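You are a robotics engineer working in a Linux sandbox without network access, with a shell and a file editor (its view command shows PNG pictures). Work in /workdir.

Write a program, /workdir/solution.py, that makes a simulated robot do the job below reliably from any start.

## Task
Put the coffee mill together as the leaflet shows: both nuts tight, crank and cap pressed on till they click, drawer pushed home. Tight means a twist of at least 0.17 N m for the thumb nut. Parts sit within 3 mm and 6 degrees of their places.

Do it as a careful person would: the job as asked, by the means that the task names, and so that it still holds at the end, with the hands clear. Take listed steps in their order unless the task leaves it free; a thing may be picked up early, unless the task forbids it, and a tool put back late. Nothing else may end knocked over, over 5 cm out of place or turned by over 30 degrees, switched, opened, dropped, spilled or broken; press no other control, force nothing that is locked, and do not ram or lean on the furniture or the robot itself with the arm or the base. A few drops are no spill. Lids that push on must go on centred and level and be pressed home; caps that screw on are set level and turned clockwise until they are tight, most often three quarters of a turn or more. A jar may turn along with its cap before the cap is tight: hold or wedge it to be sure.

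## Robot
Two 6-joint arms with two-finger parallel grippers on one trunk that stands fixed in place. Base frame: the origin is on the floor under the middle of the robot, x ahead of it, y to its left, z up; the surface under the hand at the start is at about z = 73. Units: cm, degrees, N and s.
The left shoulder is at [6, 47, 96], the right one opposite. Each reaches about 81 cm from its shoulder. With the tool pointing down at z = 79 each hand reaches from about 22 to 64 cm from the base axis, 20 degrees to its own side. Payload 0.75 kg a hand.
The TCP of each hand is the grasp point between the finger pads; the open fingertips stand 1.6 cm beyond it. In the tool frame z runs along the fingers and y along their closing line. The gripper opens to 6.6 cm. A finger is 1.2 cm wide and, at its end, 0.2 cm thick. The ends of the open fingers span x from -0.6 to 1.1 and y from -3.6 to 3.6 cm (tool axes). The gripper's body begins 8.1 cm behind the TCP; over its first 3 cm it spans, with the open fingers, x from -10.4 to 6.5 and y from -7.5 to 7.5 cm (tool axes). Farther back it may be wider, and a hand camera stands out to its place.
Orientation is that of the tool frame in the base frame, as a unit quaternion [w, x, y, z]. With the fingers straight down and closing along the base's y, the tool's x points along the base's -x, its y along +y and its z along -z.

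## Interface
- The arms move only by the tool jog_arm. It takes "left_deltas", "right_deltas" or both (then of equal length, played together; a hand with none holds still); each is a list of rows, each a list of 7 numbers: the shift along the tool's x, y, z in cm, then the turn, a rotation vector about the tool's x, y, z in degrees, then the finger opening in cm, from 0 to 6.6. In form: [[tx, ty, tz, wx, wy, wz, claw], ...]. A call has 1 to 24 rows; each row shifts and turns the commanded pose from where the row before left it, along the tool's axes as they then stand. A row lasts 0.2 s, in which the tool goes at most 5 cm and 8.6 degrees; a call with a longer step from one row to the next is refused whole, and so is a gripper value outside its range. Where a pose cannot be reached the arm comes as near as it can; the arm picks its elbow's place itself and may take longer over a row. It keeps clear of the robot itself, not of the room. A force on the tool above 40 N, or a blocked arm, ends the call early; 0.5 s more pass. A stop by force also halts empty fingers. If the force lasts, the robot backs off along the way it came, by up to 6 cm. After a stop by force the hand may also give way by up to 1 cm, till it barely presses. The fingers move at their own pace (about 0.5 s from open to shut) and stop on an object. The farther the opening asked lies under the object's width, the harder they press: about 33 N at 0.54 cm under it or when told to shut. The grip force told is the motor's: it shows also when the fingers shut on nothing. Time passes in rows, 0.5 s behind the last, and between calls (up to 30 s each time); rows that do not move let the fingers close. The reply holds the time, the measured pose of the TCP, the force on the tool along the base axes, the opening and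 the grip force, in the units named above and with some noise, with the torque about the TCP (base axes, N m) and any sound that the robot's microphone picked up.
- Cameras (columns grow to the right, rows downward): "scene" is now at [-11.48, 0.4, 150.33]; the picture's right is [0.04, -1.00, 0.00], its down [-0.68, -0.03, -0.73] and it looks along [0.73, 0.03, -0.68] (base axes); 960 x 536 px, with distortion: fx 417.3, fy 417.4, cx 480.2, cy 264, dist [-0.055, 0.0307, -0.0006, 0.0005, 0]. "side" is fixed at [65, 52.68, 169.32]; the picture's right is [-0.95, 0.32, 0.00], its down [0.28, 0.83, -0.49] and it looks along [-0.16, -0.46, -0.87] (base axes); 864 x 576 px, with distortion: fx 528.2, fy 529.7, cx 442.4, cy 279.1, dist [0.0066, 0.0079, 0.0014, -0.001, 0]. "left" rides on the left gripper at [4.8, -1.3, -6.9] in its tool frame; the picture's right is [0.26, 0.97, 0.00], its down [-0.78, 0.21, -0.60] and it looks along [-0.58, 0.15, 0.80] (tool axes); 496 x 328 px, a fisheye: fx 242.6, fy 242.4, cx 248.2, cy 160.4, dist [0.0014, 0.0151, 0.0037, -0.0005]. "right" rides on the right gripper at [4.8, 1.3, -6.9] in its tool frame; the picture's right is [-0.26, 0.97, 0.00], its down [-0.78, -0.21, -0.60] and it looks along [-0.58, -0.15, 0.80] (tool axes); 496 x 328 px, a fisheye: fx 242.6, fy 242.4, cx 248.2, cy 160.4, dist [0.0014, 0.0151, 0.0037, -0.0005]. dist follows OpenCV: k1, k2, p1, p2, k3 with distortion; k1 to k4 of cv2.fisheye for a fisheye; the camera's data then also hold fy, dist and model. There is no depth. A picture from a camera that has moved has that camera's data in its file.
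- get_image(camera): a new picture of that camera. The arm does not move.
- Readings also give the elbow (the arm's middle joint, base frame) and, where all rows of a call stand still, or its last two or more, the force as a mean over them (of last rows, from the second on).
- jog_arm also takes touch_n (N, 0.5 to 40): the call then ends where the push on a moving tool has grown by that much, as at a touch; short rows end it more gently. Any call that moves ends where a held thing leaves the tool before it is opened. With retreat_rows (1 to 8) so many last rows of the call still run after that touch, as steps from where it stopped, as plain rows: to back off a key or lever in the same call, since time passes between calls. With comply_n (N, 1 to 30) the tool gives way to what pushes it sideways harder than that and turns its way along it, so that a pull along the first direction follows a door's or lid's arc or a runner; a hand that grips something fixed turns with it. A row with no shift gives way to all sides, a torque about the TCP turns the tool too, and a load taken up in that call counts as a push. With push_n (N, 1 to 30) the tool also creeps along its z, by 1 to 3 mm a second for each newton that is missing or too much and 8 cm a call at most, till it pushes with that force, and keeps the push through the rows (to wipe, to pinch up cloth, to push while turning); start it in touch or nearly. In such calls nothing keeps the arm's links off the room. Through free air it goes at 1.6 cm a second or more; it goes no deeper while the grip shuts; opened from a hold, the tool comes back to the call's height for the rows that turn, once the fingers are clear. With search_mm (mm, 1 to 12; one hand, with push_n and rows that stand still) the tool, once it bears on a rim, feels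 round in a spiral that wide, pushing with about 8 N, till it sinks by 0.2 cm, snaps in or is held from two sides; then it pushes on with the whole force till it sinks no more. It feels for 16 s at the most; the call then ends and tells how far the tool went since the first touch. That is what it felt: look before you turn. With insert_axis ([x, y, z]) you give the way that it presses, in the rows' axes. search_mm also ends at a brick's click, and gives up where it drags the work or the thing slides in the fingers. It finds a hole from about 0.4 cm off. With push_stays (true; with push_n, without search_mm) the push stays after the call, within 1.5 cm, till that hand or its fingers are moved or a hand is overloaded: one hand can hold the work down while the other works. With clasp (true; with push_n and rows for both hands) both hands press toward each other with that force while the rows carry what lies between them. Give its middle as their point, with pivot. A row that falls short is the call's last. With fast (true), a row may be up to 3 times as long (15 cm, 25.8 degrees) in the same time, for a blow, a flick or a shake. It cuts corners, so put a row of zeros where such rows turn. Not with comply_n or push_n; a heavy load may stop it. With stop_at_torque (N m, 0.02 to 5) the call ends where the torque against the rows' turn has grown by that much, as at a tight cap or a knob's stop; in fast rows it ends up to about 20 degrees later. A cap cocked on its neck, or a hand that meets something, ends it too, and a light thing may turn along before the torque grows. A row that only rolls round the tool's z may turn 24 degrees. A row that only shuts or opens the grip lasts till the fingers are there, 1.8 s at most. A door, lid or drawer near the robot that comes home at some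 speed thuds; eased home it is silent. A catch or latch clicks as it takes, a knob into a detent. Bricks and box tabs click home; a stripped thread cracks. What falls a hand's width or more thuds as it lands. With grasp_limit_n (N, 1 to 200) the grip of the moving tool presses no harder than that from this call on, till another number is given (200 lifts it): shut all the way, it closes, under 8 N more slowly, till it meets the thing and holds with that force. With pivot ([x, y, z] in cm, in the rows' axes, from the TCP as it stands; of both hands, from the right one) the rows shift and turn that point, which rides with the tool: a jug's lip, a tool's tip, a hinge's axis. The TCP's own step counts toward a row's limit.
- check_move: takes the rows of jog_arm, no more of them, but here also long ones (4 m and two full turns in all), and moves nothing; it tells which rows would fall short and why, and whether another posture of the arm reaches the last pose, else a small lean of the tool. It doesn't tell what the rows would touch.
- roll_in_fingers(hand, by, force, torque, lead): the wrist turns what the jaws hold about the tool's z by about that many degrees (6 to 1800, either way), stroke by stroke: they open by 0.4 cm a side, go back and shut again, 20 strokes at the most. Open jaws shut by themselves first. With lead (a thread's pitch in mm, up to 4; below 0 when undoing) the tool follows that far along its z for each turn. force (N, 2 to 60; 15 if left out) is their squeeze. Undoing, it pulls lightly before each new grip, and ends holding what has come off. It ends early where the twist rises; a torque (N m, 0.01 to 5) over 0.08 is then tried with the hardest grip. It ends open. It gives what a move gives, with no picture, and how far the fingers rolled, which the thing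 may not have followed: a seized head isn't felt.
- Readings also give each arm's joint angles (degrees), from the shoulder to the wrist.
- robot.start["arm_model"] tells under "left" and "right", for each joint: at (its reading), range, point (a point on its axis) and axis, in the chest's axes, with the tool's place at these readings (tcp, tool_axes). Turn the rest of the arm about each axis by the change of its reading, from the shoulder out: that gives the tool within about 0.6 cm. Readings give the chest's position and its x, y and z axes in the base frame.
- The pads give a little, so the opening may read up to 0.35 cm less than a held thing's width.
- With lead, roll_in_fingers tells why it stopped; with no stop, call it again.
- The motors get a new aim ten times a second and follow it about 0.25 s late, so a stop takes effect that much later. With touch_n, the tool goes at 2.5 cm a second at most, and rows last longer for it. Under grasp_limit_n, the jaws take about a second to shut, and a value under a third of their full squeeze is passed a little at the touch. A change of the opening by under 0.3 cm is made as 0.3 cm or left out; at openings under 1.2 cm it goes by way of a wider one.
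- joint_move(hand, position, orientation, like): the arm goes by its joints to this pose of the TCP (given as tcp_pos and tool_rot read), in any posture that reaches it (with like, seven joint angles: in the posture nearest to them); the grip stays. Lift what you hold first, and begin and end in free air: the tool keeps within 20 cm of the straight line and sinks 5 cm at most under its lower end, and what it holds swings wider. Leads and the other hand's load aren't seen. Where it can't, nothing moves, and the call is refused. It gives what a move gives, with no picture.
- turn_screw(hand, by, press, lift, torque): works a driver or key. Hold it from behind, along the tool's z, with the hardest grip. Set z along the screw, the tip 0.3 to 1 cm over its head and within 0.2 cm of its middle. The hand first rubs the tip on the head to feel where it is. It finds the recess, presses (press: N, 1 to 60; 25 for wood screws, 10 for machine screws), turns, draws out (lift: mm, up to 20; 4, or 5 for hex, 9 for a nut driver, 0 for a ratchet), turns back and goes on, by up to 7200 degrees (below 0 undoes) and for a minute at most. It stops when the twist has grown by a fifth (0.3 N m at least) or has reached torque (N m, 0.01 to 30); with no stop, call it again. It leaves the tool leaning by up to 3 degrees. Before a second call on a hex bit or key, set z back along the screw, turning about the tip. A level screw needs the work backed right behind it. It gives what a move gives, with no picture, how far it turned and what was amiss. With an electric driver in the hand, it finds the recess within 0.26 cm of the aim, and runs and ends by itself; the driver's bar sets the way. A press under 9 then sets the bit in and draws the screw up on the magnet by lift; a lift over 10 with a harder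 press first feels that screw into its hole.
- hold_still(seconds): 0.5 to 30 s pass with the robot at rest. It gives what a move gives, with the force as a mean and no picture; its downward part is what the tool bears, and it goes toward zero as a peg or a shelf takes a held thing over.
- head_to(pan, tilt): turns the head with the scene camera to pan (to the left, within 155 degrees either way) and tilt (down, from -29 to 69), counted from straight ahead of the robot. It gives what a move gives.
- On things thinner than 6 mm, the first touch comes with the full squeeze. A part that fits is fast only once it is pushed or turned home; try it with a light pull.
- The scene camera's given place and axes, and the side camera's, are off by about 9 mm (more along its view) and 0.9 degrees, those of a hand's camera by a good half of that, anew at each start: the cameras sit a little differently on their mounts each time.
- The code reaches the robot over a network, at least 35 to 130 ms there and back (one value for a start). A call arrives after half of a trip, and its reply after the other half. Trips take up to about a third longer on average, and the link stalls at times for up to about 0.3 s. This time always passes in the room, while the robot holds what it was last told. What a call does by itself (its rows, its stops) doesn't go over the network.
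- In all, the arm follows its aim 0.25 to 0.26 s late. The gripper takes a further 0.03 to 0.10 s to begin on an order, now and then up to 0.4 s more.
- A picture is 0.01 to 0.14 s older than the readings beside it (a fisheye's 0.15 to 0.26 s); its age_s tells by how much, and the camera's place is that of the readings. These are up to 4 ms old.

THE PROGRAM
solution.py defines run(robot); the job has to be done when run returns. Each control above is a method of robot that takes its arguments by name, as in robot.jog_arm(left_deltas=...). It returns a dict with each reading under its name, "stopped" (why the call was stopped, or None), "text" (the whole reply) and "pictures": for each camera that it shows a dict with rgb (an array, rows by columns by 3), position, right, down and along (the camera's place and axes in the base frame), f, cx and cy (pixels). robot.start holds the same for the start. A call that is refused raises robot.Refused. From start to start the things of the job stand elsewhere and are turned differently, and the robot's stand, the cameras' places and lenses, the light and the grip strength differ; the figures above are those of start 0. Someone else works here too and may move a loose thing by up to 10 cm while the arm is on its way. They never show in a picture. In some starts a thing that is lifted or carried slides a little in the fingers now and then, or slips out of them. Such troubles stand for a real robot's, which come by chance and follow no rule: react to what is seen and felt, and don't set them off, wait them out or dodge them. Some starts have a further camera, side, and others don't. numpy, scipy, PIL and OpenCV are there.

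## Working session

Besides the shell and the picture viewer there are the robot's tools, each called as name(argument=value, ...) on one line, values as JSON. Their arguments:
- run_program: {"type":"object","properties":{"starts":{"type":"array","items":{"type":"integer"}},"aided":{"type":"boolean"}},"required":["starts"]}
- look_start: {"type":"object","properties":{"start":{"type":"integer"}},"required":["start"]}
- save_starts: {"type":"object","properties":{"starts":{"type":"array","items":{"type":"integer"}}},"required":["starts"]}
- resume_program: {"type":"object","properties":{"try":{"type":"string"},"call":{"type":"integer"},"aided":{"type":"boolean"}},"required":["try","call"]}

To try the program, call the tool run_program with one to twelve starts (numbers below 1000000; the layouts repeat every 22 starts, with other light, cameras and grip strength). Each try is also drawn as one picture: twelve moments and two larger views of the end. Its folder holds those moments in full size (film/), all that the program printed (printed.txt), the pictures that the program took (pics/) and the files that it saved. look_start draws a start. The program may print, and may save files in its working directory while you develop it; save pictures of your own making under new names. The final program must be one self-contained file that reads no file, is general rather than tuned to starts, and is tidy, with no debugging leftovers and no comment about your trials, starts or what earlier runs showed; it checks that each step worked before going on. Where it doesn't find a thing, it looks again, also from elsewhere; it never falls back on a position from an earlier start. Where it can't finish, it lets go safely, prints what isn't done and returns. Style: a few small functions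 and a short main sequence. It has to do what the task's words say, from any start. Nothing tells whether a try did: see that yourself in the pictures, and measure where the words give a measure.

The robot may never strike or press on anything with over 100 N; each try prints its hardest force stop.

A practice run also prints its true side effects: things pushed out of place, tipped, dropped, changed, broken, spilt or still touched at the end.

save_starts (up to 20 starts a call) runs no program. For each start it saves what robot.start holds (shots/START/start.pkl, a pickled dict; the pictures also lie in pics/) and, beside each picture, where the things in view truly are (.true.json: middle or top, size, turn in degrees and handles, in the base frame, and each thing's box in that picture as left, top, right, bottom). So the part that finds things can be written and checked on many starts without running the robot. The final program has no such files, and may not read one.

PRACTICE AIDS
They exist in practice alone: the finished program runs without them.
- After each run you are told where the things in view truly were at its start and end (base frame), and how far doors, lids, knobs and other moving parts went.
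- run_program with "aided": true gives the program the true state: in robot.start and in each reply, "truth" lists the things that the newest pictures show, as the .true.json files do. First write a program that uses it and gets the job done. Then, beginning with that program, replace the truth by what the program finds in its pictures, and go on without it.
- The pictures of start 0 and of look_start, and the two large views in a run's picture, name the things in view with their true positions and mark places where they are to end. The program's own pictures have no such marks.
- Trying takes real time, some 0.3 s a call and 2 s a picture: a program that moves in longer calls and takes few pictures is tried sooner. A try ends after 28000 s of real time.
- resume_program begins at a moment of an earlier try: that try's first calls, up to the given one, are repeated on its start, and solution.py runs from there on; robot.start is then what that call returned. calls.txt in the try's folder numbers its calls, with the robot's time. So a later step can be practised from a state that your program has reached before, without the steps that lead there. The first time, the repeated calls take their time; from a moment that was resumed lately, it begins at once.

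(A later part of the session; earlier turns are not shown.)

run_program(starts=[11,12,13,14,15,16,17,18,19,20,21,0], aided=true)

```text
start 11: the program ran to its end; ended at 4353 s after 2120 calls; force stops 0; side effects: none; picture: runs/037_start11/film.png
truly, at the start (base frame, cm): burr spindle middle [54.8, 13.2, 79.5], turned -40.0 degrees; burr ring middle [48.1, 29.2, 75.3], turned 78.0 degrees; bean hopper middle [56.2, -15.9, 77.2], turned -177.0 degrees; hopper lid middle [41.7, -27.4, 75.4], turned -54.0 degrees; setting collar middle [61.8, -36.1, 75.1], turned -151.0 degrees; grounds drawer middle [42.6, -1.5, 76.4], turned -5.0 degrees; thumb nut middle [54.5, -35.0, 75.3], turned -65.0 degrees; thumb nut middle [49.6, -26.0, 75.3], turned -120.0 degrees; mill crank middle [57.1, 24.1, 75.6], turned -73.0 degrees; spindle cap middle [56.0, -26.9, 75.4], turned -64.0 degrees; mill box middle [55.5, -4.5, 79.1], turned -90.0 degrees; coffee mill board middle [54.5, -4.5, 73.7], turned -90.0 degrees
truly, at the end (base frame, cm): burr spindle middle [55.6, -2.5, 87.1], turned -119.0 degrees; burr ring middle [55.6, -2.4, 83.6], turned -20.0 degrees; bean hopper middle [55.5, -2.4, 84.8], turned 129.0 degrees; hopper lid middle [55.6, -2.5, 87.7], turned -82.0 degrees; setting collar middle [55.6, -2.5, 89.2], turned -135.0 degrees; grounds drawer middle [52.8, -2.0, 77.4], turned -97.0 degrees; thumb nut middle [51.7, 2.5, 83.3], turned 150.0 degrees; thumb nut middle [59.4, -7.2, 83.3], turned 180.0 degrees; mill crank middle [55.2, -6.4, 91.4], turned -95.0 degrees; spindle cap middle [55.6, -2.7, 92.2], turned -92.0 degrees
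Setback: the thumb nut did not come tight.
Setback: the thumb nut did not come tight.
Setback: the thumb nut did not come tight.
Setback: the thumb nut did not come tight.
Setback: the thumb nut did not come tight.
FAILED step 4 b nut did not come tight")
<run_path>.Trouble: the thumb nut did not come tight

Setback: the hopper lid does not sit in its place.
Setback: the mill crank sits badly in the fingers.
Setback: the mill crank sits badly in the fingers.
Setback: the mill crank would not come to lie right.
Setback: the mill crank would not come to lie right.
done

start 12: the program ran to its end; ended at 1613 s after 908 calls; force stops 4, the hardest at 40 N; side effects: mill hopper is still touched; mill nut0 is still touched; picture: runs/037_start12/film.png
truly, at the start (base frame, cm): burr spindle middle [55.3, 21.0, 79.5], turned 111.0 degrees; burr ring middle [50.0, 22.0, 75.3], turned -90.0 degrees; bean hopper middle [50.8, -18.2, 77.2], turned -1.0 degrees; hopper lid middle [66.8, -14.7, 75.4], turned 157.0 degrees; setting collar middle [42.3, -28.6, 75.1], turned -3.0 degrees; grounds drawer middle [40.1, 17.2, 76.1], turned -158.0 degrees; thumb nut middle [62.1, -21.8, 75.3], turned 125.0 degrees; thumb nut middle [43.5, 3.7, 75.3], turned -90.0 degrees; mill crank middle [53.6, 29.4, 75.6], turned -121.0 degrees; spindle cap middle [42.4, -11.9, 75.4], turned -7.0 degrees; mill box middle [55.5, 0.5, 79.1], turned -90.0 degrees; coffee mill board middle [54.5, 0.5, 73.7], turned -90.0 degrees
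truly, at the end (base frame, cm): burr spindle middle [58.5, -3.1, 87.2], turned 39.0 degrees; burr ring middle [58.6, -3.1, 83.7], turned 6.0 degrees; bean hopper middle [58.5, -3.2, 84.9], turned -18.0 degrees; hopper lid middle [67.0, -14.8, 75.4], turned 157.0 degrees; setting collar middle [42.5, -28.7, 75.1], turned -3.0 degrees; grounds drawer middle [39.7, 17.2, 76.0], turned -162.0 degrees; thumb nut middle [64.4, -5.1, 83.5], turned 111.0 degrees; thumb nut middle [52.6, -1.2, 83.3], turned 140.0 degrees; mill crank middle [53.8, 29.2, 75.6], turned -123.0 degrees; spindle cap middle [42.6, -12.0, 75.4], turned -7.0 degrees; mill box middle [58.5, -3.2, 79.3], turned -63.0 degrees; coffee mill board middle [54.7, 0.4, 73.7], turned -90.0 degrees; coffee mill leaflet middle [80.5, 28.7, 86.3], turned -87.0 degrees
Setback: the right arm was stopped: stopped in row 8 (right hand): the held thing left the tool; the commanded pose is now the measured one.
Setback: the right arm was stopped: stopped in row 5 (right hand): the force on the tool passed its limit at 40 N (the readings are from after the stop); the commanded pose is now the measured one.
FAILED step 6 e readings are from after the stop); the commanded pose is now the measured one

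step 6 ts limit at 40 N (the readings are from after the stop); the commanded pose is now the measured one

start 13: the program ran to its end; ended at 4792 s after 2255 calls; force stops 1, the hardest at 40 N; side effects: none; picture: runs/037_start13/film.png
truly, at the start (base frame, cm): burr spindle middle [62.4, 28.6, 79.5], turned -67.0 degrees; burr ring middle [50.0, 17.0, 75.3], turned -90.0 degrees; bean hopper middle [64.0, -35.2, 77.2], turned -144.0 degrees; hopper lid middle [51.2, -31.7, 75.4], turned -178.0 degrees; setting collar middle [40.7, -7.9, 74.5], turned -140.0 degrees; grounds drawer middle [50.1, -19.1, 76.4], turned 49.0 degrees; thumb nut middle [47.8, -40.6, 74.0], turned -111.0 degrees; thumb nut middle [42.1, -1.9, 75.3], turned 48.0 degrees; mill crank middle [62.9, 14.6, 75.6], turned 92.0 degrees; spindle cap middle [64.8, -6.9, 75.4], turned -26.0 degrees; mill box middle [55.5, -4.5, 79.1], turned -90.0 degrees; coffee mill board middle [54.5, -4.5, 73.7], turned -90.0 degrees
truly, at the end (base frame, cm): burr spindle middle [56.7, -8.0, 87.1], turned -65.0 degrees; burr ring middle [56.7, -8.0, 83.6], turned 103.0 degrees; bean hopper middle [56.7, -8.0, 84.8], turned -43.0 degrees; hopper lid middle [51.4, -31.9, 75.4], turned -178.0 degrees; setting collar middle [39.4, -7.8, 73.6], turned -150.0 degrees; grounds drawer middle [50.3, -19.3, 76.4], turned 49.0 degrees; thumb nut middle [58.7, -15.4, 75.5], turned -48.0 degrees; thumb nut middle [52.1, -3.9, 83.3], turned -94.0 degrees; mill crank middle [62.7, 14.4, 75.6], turned 84.0 degrees; spindle cap middle [65.1, -7.2, 75.4], turned -26.0 degrees
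Setback: the thumb nut did not come tight.
Setback: the thumb nut did not come tight.
Setback: the thumb nut did not come tight.
Setback: the thumb nut did not come tight.
Setback: the thumb nut did not come tight.
FAILED step 4 b nut did not come tight")
<run_path>.Trouble: the thumb nut did not come tight

Setback: the right arm was stopped: stopped in row 5 (right hand): the held thing left the tool; the commanded pose is now the measured one.
Setback: the thumb nut did not come tight.
Setback: the thumb nut did not come tight.
Setback: the right arm was stopped: stopped in row 2 (left hand): the force on the tool passed its limit at 40 N (the readings are from after the stop); the commanded pose is now the measured one.
Setback: the right arm was stopped: stopped in row 3 (right hand): the held thing left the tool; the commanded pose is now the measured one.
FAILED step 6 hand): the held thing left the tool; the commanded pose is now the measured one

step 7 of time')
                                ^^^^^^^^^^^^^^^^^^^^^^^^^^^^^^^^
SystemError: out of time

start 14: the program ran to its end; ended at 1388 s after 794 calls; force stops 3, the hardest at 40 N; side effects: mill nut1 is still touched; picture: runs/037_start14/film.png
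truly, at the start (base frame, cm): burr spindle middle [60.8, 33.2, 79.5], turned 7.0 degrees; burr ring middle [45.1, 6.2, 75.3], turned -93.0 degrees; bean hopper middle [60.8, -12.4, 77.2], turned -8.0 degrees; hopper lid middle [53.7, -35.6, 74.9], turned 113.0 degrees; setting collar middle [60.6, -28.1, 75.1], turned -136.0 degrees; grounds drawer middle [40.2, 23.4, 76.1], turned -15.0 degrees; thumb nut middle [42.9, -5.9, 75.3], turned 49.0 degrees; thumb nut middle [65.5, -34.1, 75.3], turned 91.0 degrees; mill crank middle [52.6, 29.3, 75.6], turned -64.0 degrees; spindle cap middle [46.8, -11.1, 75.4], turned 76.0 degrees; mill box middle [55.5, 0.5, 79.1], turned -90.0 degrees; coffee mill board middle [54.5, 0.5, 73.7], turned -90.0 degrees
truly, at the end (base frame, cm): burr spindle middle [54.1, 3.6, 87.7], turned -106.0 degrees; burr ring middle [53.8, 3.6, 84.2], turned -105.0 degrees; bean hopper middle [53.9, 3.6, 85.4], turned -43.0 degrees; hopper lid middle [54.0, -36.5, 74.7], turned 110.0 degrees; setting collar middle [61.0, -28.6, 75.1], turned -136.0 degrees; grounds drawer middle [40.0, 23.1, 76.0], turned -14.0 degrees; thumb nut middle [62.3, -4.2, 75.3], turned 50.0 degrees; thumb nut middle [49.1, 7.8, 84.5], turned -7.0 degrees; mill crank middle [53.0, 28.9, 75.6], turned -65.0 degrees; spindle cap middle [47.2, -11.6, 75.4], turned 76.0 degrees; mill box middle [53.1, 3.6, 79.8], turned -88.0 degrees; coffee mill board middle [54.9, 0.0, 73.7], turned -90.0 degrees; coffee mill leaflet middle [80.9, 22.2, 86.3], turned -89.0 degrees
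Setback: the left arm was stopped: stopped in row 23 (left hand): the held thing left the tool; the commanded pose is now the measured one.
Setback: the left arm was stopped: stopped in row 18 (left hand): the held thing left the tool; the commanded pose is now the measured one.
Setback: the left arm was stopped: stopped in row 15 (left hand): the held thing left the tool; the commanded pose is now the measured one.
Setback: the left arm was stopped: stopped in row 15 (left hand): the held thing left the tool; the commanded pose is now the measured one.
Setback: the left arm was stopped: stopped in row 13 (left hand): the held thing left the tool; the commanded pose is now the measured one.
FAILED step 4 hand): the held thing left the tool; the commanded pose is now the measured one

Setback: the thumb nut does not sit in its place.
Setback: the left arm was stopped: stopped in row 4 (left hand): the force on the tool passed its limit at 40 N (the readings are from after the stop); the commanded pose is now the measured one.
FAILED step 5 e readings are from after the stop); the commanded pose is now the measured one

step 5 ts limit at 40 N (the readings are from after the stop); the commanded pose is now the measured one

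start 15: the program ran to its end; ended at 3234 s after 2073 calls; force stops 0; side effects: none; picture: runs/037_start15/film.png
truly, at the start (base frame, cm): burr spindle middle [56.4, 32.2, 78.0], turned -81.0 degrees; burr ring middle [46.3, 21.2, 75.3], turned 64.0 degrees; bean hopper middle [56.5, -17.5, 77.2], turned -165.0 degrees; hopper lid middle [68.5, -28.5, 74.9], turned 110.0 degrees; setting collar middle [63.1, -35.1, 75.1], turned -2.0 degrees; grounds drawer middle [51.4, 8.4, 76.4], turned -90.0 degrees; thumb nut middle [70.8, -19.3, 73.8], turned 119.0 degrees; thumb nut middle [44.3, -1.7, 75.3], turned -43.0 degrees; mill crank middle [61.1, 23.7, 75.6], turned 115.0 degrees; spindle cap middle [49.4, -26.2, 75.4], turned -177.0 degrees; mill box middle [55.5, -4.5, 79.1], turned -90.0 degrees; coffee mill board middle [54.5, -4.5, 73.7], turned -90.0 degrees
truly, at the end (base frame, cm): burr spindle middle [56.0, -5.1, 87.1], turned -29.0 degrees; burr ring middle [55.9, -5.0, 83.6], turned 19.0 degrees; bean hopper middle [56.0, -5.0, 84.8], turned 137.0 degrees; hopper lid middle [56.0, -5.1, 87.7], turned -157.0 degrees; setting collar middle [56.0, -5.1, 89.2], turned 10.0 degrees; grounds drawer middle [53.2, -5.2, 77.4], turned -89.0 degrees; thumb nut middle [60.5, -9.4, 83.3], turned -62.0 degrees; thumb nut middle [51.4, -0.8, 83.3], turned -142.0 degrees; mill crank middle [56.1, -8.9, 91.5], turned -89.0 degrees; spindle cap middle [56.0, -5.2, 92.0], turned 148.0 degrees
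Setback: the hopper lid stuck on its way to its place.
Setback: the hopper lid stuck on its way to its place.
Setback: the hopper lid stuck on its way to its place.
Setback: the hopper lid stuck on its way to its place.
Setback: the mill crank sits badly in the fingers.
done

start 16: the program ran to its end; ended at 2171 s after 1195 calls; force stops 0; side effects: none; picture: runs/037_start16/film.png
truly, at the start (base frame, cm): burr spindle middle [59.9, 25.1, 79.5], turned 52.0 degrees; burr ring middle [42.8, 4.1, 75.3], turned -105.0 degrees; bean hopper middle [53.8, -10.9, 77.2], turned -1.0 degrees; hopper lid middle [50.2, -24.9, 75.4], turned 94.0 degrees; setting collar middle [60.6, -21.6, 75.1], turned 48.0 degrees; grounds drawer middle [46.5, 20.0, 76.4], turned -28.0 degrees; thumb nut middle [40.3, -3.5, 74.0], turned -45.0 degrees; thumb nut middle [42.8, -16.8, 75.3], turned -169.0 degrees; mill crank middle [54.4, 30.7, 75.6], turned -28.0 degrees; spindle cap middle [56.7, -34.4, 75.4], turned 116.0 degrees; mill box middle [55.5, 0.5, 79.1], turned -90.0 degrees; coffee mill board middle [54.5, 0.5, 73.7], turned -90.0 degrees
truly, at the end (base frame, cm): burr spindle middle [56.1, -0.7, 87.1], turned 103.0 degrees; burr ring middle [56.1, -0.7, 83.6], turned -130.0 degrees; bean hopper middle [56.2, -0.8, 84.8], turned -41.0 degrees; hopper lid middle [56.1, -0.8, 87.7], turned -171.0 degrees; setting collar middle [56.1, -0.7, 89.2], turned 131.0 degrees; grounds drawer middle [53.4, -1.0, 77.4], turned -86.0 degrees; thumb nut middle [51.4, 3.3, 83.3], turned 57.0 degrees; thumb nut middle [60.8, -4.8, 83.3], turned -114.0 degrees; mill crank middle [61.5, 27.5, 75.6], turned -32.0 degrees; spindle cap middle [56.8,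 -34.4, 75.4], turned 117.0 degrees
Setback: no way to take the mill crank.
Setback: no way to take the mill crank.
Setback: no way to take the mill crank.
Setback: no way to take the mill crank.
Setback: no way to take the mill crank.
FAILED step 9 way to take the {kind.name}")
<run_path>.Trouble: no way to take the mill crank

Setback: no free way for the left arm.
done

start 17: the program ran to its end; ended at 4814 s after 2656 calls; force stops 1, the hardest at 40 N; side effects: none; picture: runs/037_start17/film.png
truly, at the start (base frame, cm): burr spindle middle [62.9, 21.1, 79.5], turned -159.0 degrees; burr ring middle [44.2, 30.4, 75.3], turned -161.0 degrees; bean hopper middle [43.3, -13.4, 77.2], turned -1.0 degrees; hopper lid middle [67.1, -11.8, 75.4], turned 75.0 degrees; setting collar middle [56.4, -32.1, 75.1], turned -72.0 degrees; grounds drawer middle [46.6, 17.5, 76.4], turned -108.0 degrees; thumb nut middle [45.8, -2.9, 75.3], turned -101.0 degrees; thumb nut middle [45.8, 7.6, 75.3], turned 8.0 degrees; mill crank middle [58.3, 30.1, 75.6], turned -67.0 degrees; spindle cap middle [43.4, -32.9, 75.4], turned 90.0 degrees; mill box middle [55.5, 0.5, 79.1], turned -90.0 degrees; coffee mill board middle [54.5, 0.5, 73.7], turned -90.0 degrees
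truly, at the end (base frame, cm): burr spindle middle [59.8, 0.0, 87.1], turned -110.0 degrees; burr ring middle [59.8, 0.0, 83.6], turned -117.0 degrees; bean hopper middle [59.9, 0.0, 84.8], turned -29.0 degrees; hopper lid middle [51.6, -6.4, 75.4], turned 111.0 degrees; setting collar middle [56.9, -32.3, 75.1], turned -72.0 degrees; grounds drawer middle [47.2, 17.3, 76.4], turned -108.0 degrees; thumb nut middle [54.3, 3.0, 83.3], turned 144.0 degrees; thumb nut middle [65.2, -3.1, 83.3], turned 73.0 degrees; mill crank middle [59.2, 30.1, 75.6], turned -72.0 degrees; spindle cap middle [43.9, -33.1, 75.4], turned 90.0 degrees
Setback: the right arm was stopped: stopped in row 7 (right hand): the held thing left the tool; the commanded pose is now the measured one.
Setback: the right arm was stopped: stopped in row 8 (right hand): the held thing left the tool; the commanded pose is now the measured one.
Setback: the thumb nut did not come tight.
Setback: the thumb nut did not come tight.
Setback: the thumb nut did not come tight.
FAILED step 6 b nut did not come tight")
<run_path>.Trouble: the thumb nut did not come tight

Setback: the hopper lid stuck on its way to its place.
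Setback: the hopper lid does not sit in its place.
Setback: the hopper lid does not sit in its place.
Setback: the hopper lid was not found.
Setback: the hopper lid was not found.
FAILED step 7 art.kind.name} was not found")
<run_path>.Trouble: the hopper lid was not found

Setback: no way to take the grounds drawer.
Setback: no way to take the grounds drawer.
Setback: no way to take the grounds drawer.
Setback: no way to take the grounds drawer.
Setback: no way to take the grounds drawer.
FAILED step 13 to take the {kind.name}")
<run_path>.Trouble: no way to take the grounds drawer

done

start 18: the program ran to its end; ended at 4683 s after 2521 calls; force stops 0; side effects: none; picture: runs/037_start18/film.png
truly, at the start (base frame, cm): burr spindle middle [63.9, 9.8, 79.5], turned -162.0 degrees; burr ring middle [49.8, 24.3, 75.3], turned 72.0 degrees; bean hopper middle [54.5, -14.5, 77.2], turned 0.0 degrees; hopper lid middle [59.8, -25.0, 75.4], turned 72.0 degrees; setting collar middle [41.6, -22.6, 75.1], turned 44.0 degrees; grounds drawer middle [51.3, 13.4, 76.4], turned -90.0 degrees; thumb nut middle [44.3, -11.0, 75.3], turned -87.0 degrees; thumb nut middle [42.6, 0.2, 75.3], turned -81.0 degrees; mill crank middle [57.9, 39.6, 74.1], turned 62.0 degrees; spindle cap middle [66.6, -30.0, 75.4], turned 74.0 degrees; mill box middle [55.5, 0.5, 79.1], turned -90.0 degrees; coffee mill board middle [54.5, 0.5, 73.7], turned -90.0 degrees
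truly, at the end (base frame, cm): burr spindle middle [57.5, -3.7, 87.1], turned -126.0 degrees; burr ring middle [57.5, -3.6, 83.6], turned 96.0 degrees; bean hopper middle [57.6, -3.6, 84.8], turned -42.0 degrees; hopper lid middle [57.5, -3.7, 87.7], turned 110.0 degrees; setting collar middle [57.5, -3.7, 89.2], turned 104.0 degrees; grounds drawer middle [54.7, -3.7, 77.4], turned -87.0 degrees; thumb nut middle [62.1, -7.8, 83.3], turned -73.0 degrees; thumb nut middle [52.9, 0.5, 83.3], turned -113.0 degrees; mill crank middle [57.8, -7.5, 91.5], turned -87.0 degrees; spindle cap middle [57.6, -3.8, 92.0], turned 114.0 degrees
Setback: the thumb nut did not come tight.
Setback: the thumb nut did not come tight.
Setback: the thumb nut did not come tight.
Setback: the thumb nut did not come tight.
Setback: the thumb nut did not come tight.
FAILED step 6 b nut did not come tight")
<run_path>.Trouble: the thumb nut did not come tight

done

start 19: the program ran to its end; ended at 2691 s after 1597 calls; force stops 0; side effects: none; picture: runs/037_start19/film.png
truly, at the start (base frame, cm): burr spindle middle [65.1, 10.6, 79.5], turned -49.0 degrees; burr ring middle [47.0, 35.0, 75.3], turned -28.0 degrees; bean hopper middle [54.5, -14.5, 77.2], turned 0.0 degrees; hopper lid middle [61.1, -34.3, 75.4], turned -123.0 degrees; setting collar middle [41.9, -17.3, 75.1], turned -93.0 degrees; grounds drawer middle [46.8, 24.3, 76.4], turned 67.0 degrees; thumb nut middle [45.9, -3.2, 75.3], turned -175.0 degrees; thumb nut middle [69.2, -17.7, 74.2], turned -91.0 degrees; mill crank middle [54.5, 37.1, 74.9], turned -71.0 degrees; spindle cap middle [63.1, -8.6, 75.4], turned 65.0 degrees; mill box middle [55.5, 0.5, 79.1], turned -90.0 degrees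; coffee mill board middle [54.5, 0.5, 73.7], turned -90.0 degrees
truly, at the end (base frame, cm): burr spindle middle [55.8, -1.8, 87.1], turned -67.0 degrees; burr ring middle [55.7, -1.7, 83.6], turned 0.0 degrees; bean hopper middle [55.7, -1.7, 84.8], turned -45.0 degrees; hopper lid middle [55.8, -1.7, 87.7], turned -124.0 degrees; setting collar middle [55.7, -1.8, 89.2], turned -140.0 degrees; grounds drawer middle [52.9, -1.7, 77.4], turned -91.0 degrees; thumb nut middle [51.3, 2.8, 83.3], turned 151.0 degrees; thumb nut middle [60.1, -6.1, 83.3], turned -71.0 degrees; mill crank middle [55.8, -5.6, 91.5], turned -90.0 degrees; spindle cap middle [63.2, -8.6, 75.4], turned 65.0 degrees
Setback: the fingers missed the thumb nut.
Setback: the mill crank would not come to lie right.
Setback: no way to take the spindle cap.
Setback: no way to take the spindle cap.
Setback: no way to take the spindle cap.
Setback: no way to take the spindle cap.
Setback: no way to take the spindle cap.
FAILED step 11 ay to take the {kind.name}")
<run_path>.Trouble: no way to take the spindle cap

done

start 20: the program ran to its end; ended at 2931 s after 1877 calls; force stops 0; side effects: none; picture: runs/037_start20/film.png
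truly, at the start (base frame, cm): burr spindle middle [58.1, 27.9, 78.0], turned -123.0 degrees; burr ring middle [45.9, 11.3, 75.3], turned 80.0 degrees; bean hopper middle [56.6, -25.6, 77.2], turned 64.0 degrees; hopper lid middle [50.8, -42.2, 75.4], turned 152.0 degrees; setting collar middle [44.5, -30.0, 75.1], turned -120.0 degrees; grounds drawer middle [42.2, 1.4, 76.4], turned 1.0 degrees; thumb nut middle [67.2, -33.8, 75.3], turned -131.0 degrees; thumb nut middle [42.9, -15.6, 75.3], turned 44.0 degrees; mill crank middle [57.6, 18.4, 75.6], turned -155.0 degrees; spindle cap middle [65.2, -18.8, 75.4], turned 18.0 degrees; mill box middle [55.5, -9.5, 79.1], turned -90.0 degrees; coffee mill board middle [54.5, -9.5, 73.7], turned -90.0 degrees
truly, at the end (base frame, cm): burr spindle middle [57.1, -12.5, 87.1], turned 143.0 degrees; burr ring middle [57.1, -12.6, 83.6], turned 12.0 degrees; bean hopper middle [57.2, -12.6, 84.8], turned -56.0 degrees; hopper lid middle [67.5, -8.0, 75.4], turned 141.0 degrees; setting collar middle [44.7, -29.9, 75.1], turned -120.0 degrees; grounds drawer middle [31.6, -0.2, 74.9], turned 32.0 degrees; thumb nut middle [53.8, -7.3, 83.3], turned -150.0 degrees; thumb nut middle [60.6, -17.7, 83.3], turned -107.0 degrees; mill crank middle [57.9, 18.4, 75.6], turned -157.0 degrees; mill box middle [57.2, -12.5, 79.1], turned -101.0 degrees
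Setback: the bean hopper stuck on its way to its place.
Setback: the hopper lid does not sit in its place.
Setback: no way to take the hopper lid.
Setback: no way to take the hopper lid.
Setback: no way to take the hopper lid.
Setback: no way to take the hopper lid.
FAILED step 7 way to take the {kind.name}")
<run_path>.Trouble: no way to take the hopper lid

Setback: the fingers missed the grounds drawer.
Setback: the drawer would not go in.
Setback: the drawer would not go in.
Setback: the drawer would not go in.
Setback: the drawer would not go in.
FAILED step 13 le("the drawer would not go in")
<run_path>.Trouble: the drawer would not go in

done

start 21: the program ran to its end; ended at 4977 s after 2688 calls; force stops 1, the hardest at 40 N; side effects: none; picture: runs/037_start21/film.png
truly, at the start (base frame, cm): burr spindle middle [60.3, 21.9, 79.5], turned -28.0 degrees; burr ring middle [45.3, -3.9, 75.3], turned 11.0 degrees; bean hopper middle [54.5, -24.5, 77.2], turned 0.0 degrees; hopper lid middle [40.6, -21.4, 74.9], turned 135.0 degrees; setting collar middle [68.4, -32.9, 74.5], turned 142.0 degrees; grounds drawer middle [44.5, 19.4, 76.4], turned -16.0 degrees; thumb nut middle [54.6, -31.3, 75.3], turned 165.0 degrees; thumb nut middle [65.8, -43.1, 75.3], turned 44.0 degrees; mill crank middle [55.3, 27.8, 74.1], turned 177.0 degrees; spindle cap middle [42.8, -13.6, 75.4], turned 38.0 degrees; mill box middle [55.5, -9.5, 79.1], turned -90.0 degrees; coffee mill board middle [54.5, -9.5, 73.7], turned -90.0 degrees
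truly, at the end (base frame, cm): burr spindle middle [50.8, -12.9, 87.1], turned 129.0 degrees; burr ring middle [52.5, -11.9, 83.6], turned -16.0 degrees; bean hopper middle [52.4, -12.0, 84.8], turned -72.0 degrees; hopper lid middle [57.7, -12.9, 82.9], turned 112.0 degrees; setting collar middle [68.8, -32.9, 74.4], turned 145.0 degrees; grounds drawer middle [39.0, 0.2, 75.7], turned -166.0 degrees; thumb nut middle [54.3, -17.8, 83.3], turned 100.0 degrees; thumb nut middle [50.6, -6.0, 83.3], turned -66.0 degrees; mill crank middle [55.3, 27.8, 74.1], turned 177.0 degrees; spindle cap middle [42.9, -13.6, 75.4], turned 38.0 degrees; mill box middle [52.5, -11.9, 79.1], turned -118.0 degrees
Setback: the right arm was stopped: stopped in row 9 (right hand): the held thing left the tool; the commanded pose is now the measured one.
Setback: the thumb nut did not come tight.
Setback: the thumb nut did not come tight.
Setback: the left arm was stopped: stopped in row 6 (left hand): the force on the tool passed its limit at 40 N (the readings are from after the stop); the commanded pose is now the measured one.
Setback: the thumb nut did not come tight.
FAILED step 6 b nut did not come tight")
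<run_path>.Trouble: the thumb nut did not come tight

Setback: the hopper lid stuck on its way to its place.
Setback: the hopper lid does not sit in its place.
Setback: the hopper lid does not sit in its place.
Setback: the hopper lid does not sit in its place.
Setback: the hopper lid was not found.
FAILED step 7 art.kind.name} was not found")
<run_path>.Trouble: the hopper lid was not found

Setback: the right arm was stopped: stopped in row 6 (right hand): the held thing left the tool; the commanded pose is now the measured one.
Setback: the drawer would not go in.
Setback: the grounds drawer was not found.
Setback: the grounds drawer was not found.
Setback: the grounds drawer was not found.
FAILED step 13 kind.name} was not found")
<run_path>.Trouble: the grounds drawer was not found

done

start 0: the program ran to its end; ended at 3826 s after 1721 calls; force stops 0; side effects: none; picture: runs/037_start0/film.png
truly, at the start (base frame, cm): burr spindle middle [65.2, 10.2, 79.5], turned -70.0 degrees; burr ring middle [40.7, -2.2, 74.9], turned 144.0 degrees; bean hopper middle [59.3, -12.5, 77.2], turned -173.0 degrees; hopper lid middle [41.8, -26.8, 75.4], turned -149.0 degrees; setting collar middle [50.7, -37.5, 73.6], turned -27.0 degrees; grounds drawer middle [44.7, 13.8, 76.4], turned -93.0 degrees; thumb nut middle [48.7, -13.7, 75.3], turned -56.0 degrees; thumb nut middle [52.2, -25.7, 75.3], turned 2.0 degrees; mill crank middle [58.5, 35.9, 74.8], turned 25.0 degrees; spindle cap middle [63.3, -35.6, 73.9], turned 179.0 degrees; mill box middle [55.5, 0.5, 79.1], turned -90.0 degrees; coffee mill board middle [54.5, 0.5, 73.7], turned -90.0 degrees
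truly, at the end (base frame, cm): burr spindle middle [55.9, -0.1, 87.1], turned -93.0 degrees; burr ring middle [55.8, 0.1, 83.6], turned 14.0 degrees; bean hopper middle [55.9, 0.0, 84.8], turned 130.0 degrees; hopper lid middle [55.9, 0.0, 87.7], turned 109.0 degrees; setting collar middle [55.9, -0.1, 89.2], turned -39.0 degrees; grounds drawer middle [53.1, 0.3, 77.4], turned -96.0 degrees; thumb nut middle [59.7, -4.8, 83.3], turned -130.0 degrees; thumb nut middle [51.9, 4.9, 83.3], turned -121.0 degrees; mill crank middle [55.6, -3.9, 91.5], turned -95.0 degrees; spindle cap middle [55.9, -0.2, 92.0], turned -17.0 degrees
Setback: the thumb nut did not come tight.
Setback: the thumb nut did not come tight.
Setback: the thumb nut did not come tight.
Setback: the thumb nut did not come tight.
Setback: the thumb nut did not come tight.
FAILED step 4 b nut did not come tight")
<run_path>.Trouble: the thumb nut did not come tight

Setback: the mill crank is not where it was.
done
```

```bash
cd /workdir && cat lg.sh && for s in 0 11 12 13 14 15 16 17 18 19 20 21; do echo "== $s"; grep -E "CHECKPOINT|TROUBLE in screw" runs/037_start$s/log.txt | awk '{printf "%s:%s(%ss) ", $4=="CHECKPOINT"?$5:"T", $1,$2} END{print ""}'; done
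```

```text
#!/bin/bash
# lg.sh run pattern-from [n]
grep -v "jog\|followed\|study" runs/$1/log.txt | grep -v '^  File\|^    [a-z~^]\|^     *[~^]' | sed -n "/$2/,\$p" | cut -c1-${4:-205} | head -${3:-40}
== 0
0:87(282s) 1:157(346s) 2:241(419s) 3:327(497s) 4:426(612s) T:512(1047s) T:603(1393s) T:695(1768s) T:784(2161s) T:875(2509s) 5:885(2518s) 6:945(2562s) 7:1130(3068s) 8:1222(3134s) 9:1304(3193s) 10:1461(3330s) 11:1496(3359s) 12:1559(3424s) 13:1579(3442s) 14:1667(3526s) 15:1716(3570s) 
== 11
0:83(282s) 1:139(345s) 2:215(418s) 3:305(504s) 4:372(574s) T:480(1045s) T:589(1445s) T:700(1900s) T:821(2438s) T:939(2920s) 5:949(2930s) 6:1004(2977s) 7:1141(3568s) 8:1311(3731s) 9:1390(3794s) 10:1890(4159s) 11:1926(4189s) 12:1984(4243s) 13:1984(4243s) 14:2065(4316s) 15:2116(4358s) 
== 12
0:90(282s) 1:153(347s) 2:240(422s) 3:331(505s) 4:405(580s) 5:545(1040s) 6:609(1096s) T:810(1650s) T:896(1848s) 
== 13
0:87(284s) 1:147(343s) 2:263(444s) 3:343(523s) 4:413(594s) T:611(1319s) T:809(1967s) T:1022(2548s) T:1256(3173s) T:1448(3719s) 5:1458(3727s) 6:1520(3783s) T:1563(3861s) T:1768(4440s) T:2117(5219s) T:2171(5309s) T:2216(5368s) 7:2228(5379s) 
== 14
0:87(253s) 1:153(322s) 2:232(393s) 3:322(472s) 4:398(550s) T:491(927s) T:527(1006s) T:563(1073s) T:592(1117s) T:634(1181s) 5:646(1194s) 
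== 15
0:87(295s) 1:145(355s) 2:230(426s) 3:310(503s) 4:373(565s) 5:493(1023s) 6:643(1154s) 7:838(1692s) 8:1465(2288s) 9:1556(2351s) 10:1806(2533s) 11:1840(2556s) 12:1897(2606s) 13:1917(2619s) 14:2022(2704s) 15:2069(2741s) 
== 16
0:91(277s) 1:153(349s) 2:241(427s) 3:324(508s) 4:388(578s) 5:470(972s) 6:534(1038s) 7:770(1664s) 8:850(1744s) 9:931(1822s) 10:1024(1943s) 11:1024(1943s) 12:1024(1943s) 13:1024(1943s) 14:1138(2070s) 15:1191(2117s) 
== 17
0:91(276s) 1:160(343s) 2:244(418s) 3:331(500s) 4:405(599s) 5:490(1085s) 6:555(1142s) T:753(1643s) T:796(1712s) T:1202(2616s) T:1600(3348s) T:1930(4107s) 7:1942(4118s) 8:2591(4798s) 9:2591(4798s) 10:2591(4798s) 11:2591(4798s) 12:2591(4798s) 13:2591(4798s) 14:2654(4859s) 15:2654(4859s) 
== 18
0:83(292s) 1:141(351s) 2:231(430s) 3:320(511s) 4:390(580s) 5:481(917s) 6:543(977s) T:818(1758s) T:1094(2450s) T:1370(3108s) T:1650(3866s) T:1926(4542s) 7:1937(4552s) 8:2022(4616s) 9:2106(4684s) 10:2248(4801s) 11:2283(4836s) 12:2342(4891s) 13:2361(4903s) 14:2470(5009s) 15:2517(5047s) 
== 19
0:89(279s) 1:145(336s) 2:231(409s) 3:318(488s) 4:448(628s) 5:518(961s) 6:641(1073s) 7:928(1688s) 8:1035(1814s) 9:1114(1884s) 10:1329(2089s) 11:1362(2107s) 12:1434(2165s) 13:1434(2165s) 14:1544(2244s) 15:1593(2280s) 
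== 20
0:84(259s) 1:139(321s) 2:254(422s) 3:464(651s) 4:527(706s) 5:642(1156s) 6:708(1218s) 7:923(1722s) 8:1151(1984s) 9:1151(1984s) 10:1151(1984s) 11:1151(1984s) 12:1151(1984s) 13:1151(1984s) 14:1875(2654s) 15:1875(2654s) 
== 21
0:83(281s) 1:179(371s) 2:265(443s) 3:345(519s) 4:405(578s) 5:534(1095s) 6:609(1155s) T:841(1614s) T:1099(2172s) T:1273(2591s) T:1286(2606s) T:1476(3019s) 7:1488(3030s) 8:2155(3610s) 9:2155(3610s) 10:2155(3610s) 11:2155(3610s) 12:2155(3610s) 13:2155(3610s) 14:2686(4189s) 15:2686(4189s) 
```

```bash
cd /workdir && ./lg.sh 037_start0 "CHECKPOINT 4 " 75 200
```

```text
 426  612   87 CHECKPOINT 4 call 426
 426  612   87 > screw_down 
 431  617   87 > hold_down 
 440  626   89   eased False 5 [-0.18  0.05 -1.91] left [-0.03 -0.18 -1.03 -0.55  0.16  0.08]
 445  639   90   nut z 0.63 sup 0.74 true [-4.5  4.4  9.4] tilt 0 yaw -41.0 err [0.06 0.04 0.03] mill [-0.02  0.03  1.06]
 447  641   90   eased True 2 [ 0.15 -0.01 -0.31] left [ 0.08  0.07  0.25 -0.13 -0.28  0.14]
 458  708   90   nut z 0.47 sup 0.75 true [-4.5  4.4  9.2] tilt 0 yaw 40.0 err [0.06 0.04 0.07] mill [-0.01  0.05  1.06]
 469  776   90   nut z 0.29 sup 0.73 true [-4.4  4.5  9. ] tilt 0 yaw 114.0 err [-0.02 -0.04  0.09] mill [-0.02  0.1   0.95]
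 480  863   91   nut z 0.11 sup 0.73 true [-4.4  4.5  8.9] tilt 0 yaw -165.0 err [-0.02 -0.04  0.01] mill [-0.03  0.16  0.9 ]
 491  931   91   nut z 0.05 sup 0.75 true [-4.4  4.4  8.8] tilt 0 yaw -105.0 err [-0.04  0.04  0.04] mill [-0.04  0.21  1.03]
 502  995   92   nut z 0.04 sup 0.76 true [-4.5  4.4  8.8] tilt 0 yaw -107.0 err [0.07 0.04 0.04] mill [-0.01  0.22  0.91]
 512 1047   92 TROUBLE in screw_down the thumb nut did not come tight
 512 1047   92 > recover 
 522 1056   92 > screw_down 
 523 1056   92 > hold_down 
 529 1063   94   eased False 2 [-0.05  0.1  -1.05] left [-0.2  -0.08 -1.04 -0.53  0.44  0.17]
 534 1075   94   nut z 0.06 sup 0.78 true [-4.4  4.4  8.8] tilt 0 yaw -108.0 err [-0.03  0.03  0.06] mill [0.01 0.26 1.23]
 538 1078   94   eased True 4 [-0.02  0.03 -1.33] left [ 0.02 -0.04  0.04 -0.49  0.04  0.25]
 549 1133   94   nut z 0.06 sup 0.76 true [-4.4  4.3  8.8] tilt 0 yaw -108.0 err [-0.03  0.14  0.06] mill [0.05 0.28 1.24]
 560 1184   95   nut z 0.05 sup 0.75 true [-4.4  4.3  8.8] tilt 0 yaw -109.0 err [-0.04  0.14  0.05] mill [0.06 0.3  1.15]
 571 1235   95   nut z 0.05 sup 0.75 true [-4.4  4.3  8.8] tilt 0 yaw -109.0 err [-0.04  0.14  0.04] mill [0.08 0.32 1.15]
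 582 1291   95   nut z 0.06 sup 0.75 true [-4.5  4.4  8.8] tilt 0 yaw -110.0 err [0.06 0.04 0.05] mill [0.07 0.29 0.85]
 593 1346   96   nut z 0.05 sup 0.75 true [-4.4  4.4  8.8] tilt 0 yaw -110.0 err [-0.04  0.04  0.05] mill [0.07 0.29 0.63]
 603 1393   96 TROUBLE in screw_down the thumb nut did not come tight
 603 1393   96 > recover 
 611 1402   96 > screw_down 
 612 1402   96 > hold_down 
 618 1409   98   eased False 2 [ 0.18 -0.18 -1.08] left [-0.22 -0.13 -1.05 -0.72  0.77 -0.16]
 623 1419   98   nut z 0.04 sup 0.76 true [-4.4  4.4  8.8] tilt 0 yaw -111.0 err [-0.03  0.04  0.03] mill [0.05 0.31 0.88]
 627 1423   98   eased True 4 [ 0.03 -0.11 -1.23] left [ 0.02 -0.05  0.2  -0.17  0.05 -0.01]
 638 1478   99   nut z 0.05 sup 0.78 true [-4.4  4.4  8.8] tilt 0 yaw -111.0 err [-0.03  0.03  0.05] mill [0.05 0.31 0.39]
 638 1478   99   eased True 0 [0.02 0.18 0.26] left [ 0.02  0.18  0.26 -0.16  0.05 -0.49]
 649 1540   99   nut z 0.06 sup 0.76 true [-4.3  4.4  8.8] tilt 0 yaw -112.0 err [-0.13  0.04  0.05] mill [0.03 0.31 0.38]
 660 1596   99   nut z 0.06 sup 0.75 true [-4.4  4.4  8.8] tilt 0 yaw -112.0 err [-0.03  0.03  0.05] mill [0.08 0.3  0.21]
 671 1649  100   nut z 0.04 sup 0.78 true [-4.5  4.3  8.8] tilt 0 yaw -113.0 err [0.04 0.12 0.04] mill [0.11 0.32 0.46]
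 682 1710  100   nut z 0.05 sup 0.78 true [-4.5  4.3  8.8] tilt 0 yaw -113.0 err [0.04 0.11 0.05] mill [0.1  0.32 0.11]
 691 1752  100   eased True 3 [ 0.22  0.15 -0.  ] left [ 0.06  0.    0.05 -0.04 -0.26  0.13]
 695 1768  100 TROUBLE in screw_down the thumb nut did not come tight
 695 1768  100 > recover 
 703 1777  101 > screw_down 
 704 1777  101 > hold_down 
 710 1785  102   eased False 2 [-0.01 -0.01 -0.95] left [-0.22 -0.15 -0.93 -0.71  0.64  0.09]
 715 1799  103   nut z 0.07 sup 0.78 true [-4.5  4.3  8.8] tilt 0 yaw -114.0 err [0.05 0.12 0.06] mill [0.08 0.32 0.1 ]
 719 1803  103   eased True 4 [-0.16  0.07 -1.73] left [-0.07  0.   -0.02 -0.07 -0.19 -0.4 ]
 730 1865  103   nut z 0.04 sup 0.80 true [-4.5  4.4  8.8] tilt 0 yaw -114.0 err [0.04 0.02 0.03] mill [0.1  0.34 0.05]
 741 1936  103   nut z 0.05 sup 0.78 true [-4.4  4.4  8.8] tilt 0 yaw -114.0 err [-0.06  0.01  0.04] mill [ 0.1   0.36 -0.19]
 752 2000  104   nut z 0.04 sup 0.77 true [-4.4  4.4  8.8] tilt 0 yaw -115.0 err [-0.05  0.01  0.04] mill [ 0.12  0.36 -0.28]
 763 2072  104   nut z 0.05 sup 0.74 true [-4.4  4.4  8.8] tilt 0 yaw -115.0 err [-0.06  0.01  0.04] mill [ 0.12  0.36 -0.33]
 774 2125  105   nut z 0.05 sup 0.76 true [-4.4  4.4  8.8] tilt 0 yaw -116.0 err [-0.05  0.01  0.05] mill [ 0.13  0.35 -0.59]
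 784 2161  105 TROUBLE in screw_down the thumb nut did not come tight
 784 2161  105 > recover 
 793 2166  105 > screw_down 
 794 2167  105 > hold_down 
 800 2173  107   eased False 2 [-0.05  0.21 -1.07] left [-0.26 -0.17 -1.02 -0.8   0.73  0.17]
 805 2184  107   nut z 0.05 sup 0.74 true [-4.5  4.3  8.8] tilt 0 yaw -116.0 err [0.02 0.09 0.04] mill [ 0.12  0.36 -0.77]
 808 2187  107   eased True 3 [ 0.08  0.13 -1.34] left [-0.04 -0.09 -0.05 -0.57 -0.17 -0.28]
 819 2239  108   nut z 0.05 sup 0.75 true [-4.5  4.3  8.8] tilt 0 yaw -116.0 err [0.02 0.09 0.04] mill [ 0.1   0.3  -0.71]
 830 2300  108   nut z 0.06 sup 0.76 true [-4.4  4.4  8.8] tilt 0 yaw -117.0 err [-0.07  0.08  0.05] mill [ 0.14  0.32 -1.09]
 830 2300  108   eased True 0 [0.16 0.2  0.14] left [ 0.16  0.2   0.14  0.64 -0.17  0.31]
 841 2358  108   nut z 0.05 sup 0.76 true [-4.5  4.3  8.8] tilt 0 yaw -117.0 err [0.02 0.09 0.04] mill [ 0.19  0.33 -1.2 ]
 843 2359  108   eased True 2 [0.26 0.14 0.06] left [ 0.14 -0.01  0.01  0.03 -0.24  0.36]
 854 2410  109   nut z 0.05 sup 0.75 true [-4.4  4.4  8.8] tilt 0 yaw -118.0 err [-0.08  0.08  0.04] mill [ 0.22  0.34 -1.51]
 865 2461  109   nut z 0.05 sup 0.76 true [-4.4  4.4  8.8] tilt 0 yaw -118.0 err [-0.08  0.08  0.04] mill [ 0.23  0.31 -1.7 ]
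 875 2509  109 TROUBLE in screw_down the thumb nut did not come tight
 875 2509  109 > recover 
 883 2517  109 Traceback (most recent call last):
<run_path>.Trouble: the thumb nut did not come tight

 883 2517  109 > recover 
 885 2518  109 CHECKPOINT 5 call 885
 885 2518  109 > locate 
 895 2525  110   identify thumb nut True sup 0.82 [ 49.07 -13.67  74.52] tilt 0.5@-159 yaw -50.3 true [ -6.  -14.9   0.8] tilt 0 yaw -56.0 err [-0.41  0.    0.06]
 895 2525  110 > fetch 
 895 2526  111 > pick right thumb nut tilt 48 az 93 v depth 0.45
 906 2531  111   eased True 3 [ 0.01  0.19 -0.83] left [ 0.07 -0.05  0.05  0.1   0.08  0.09]
```

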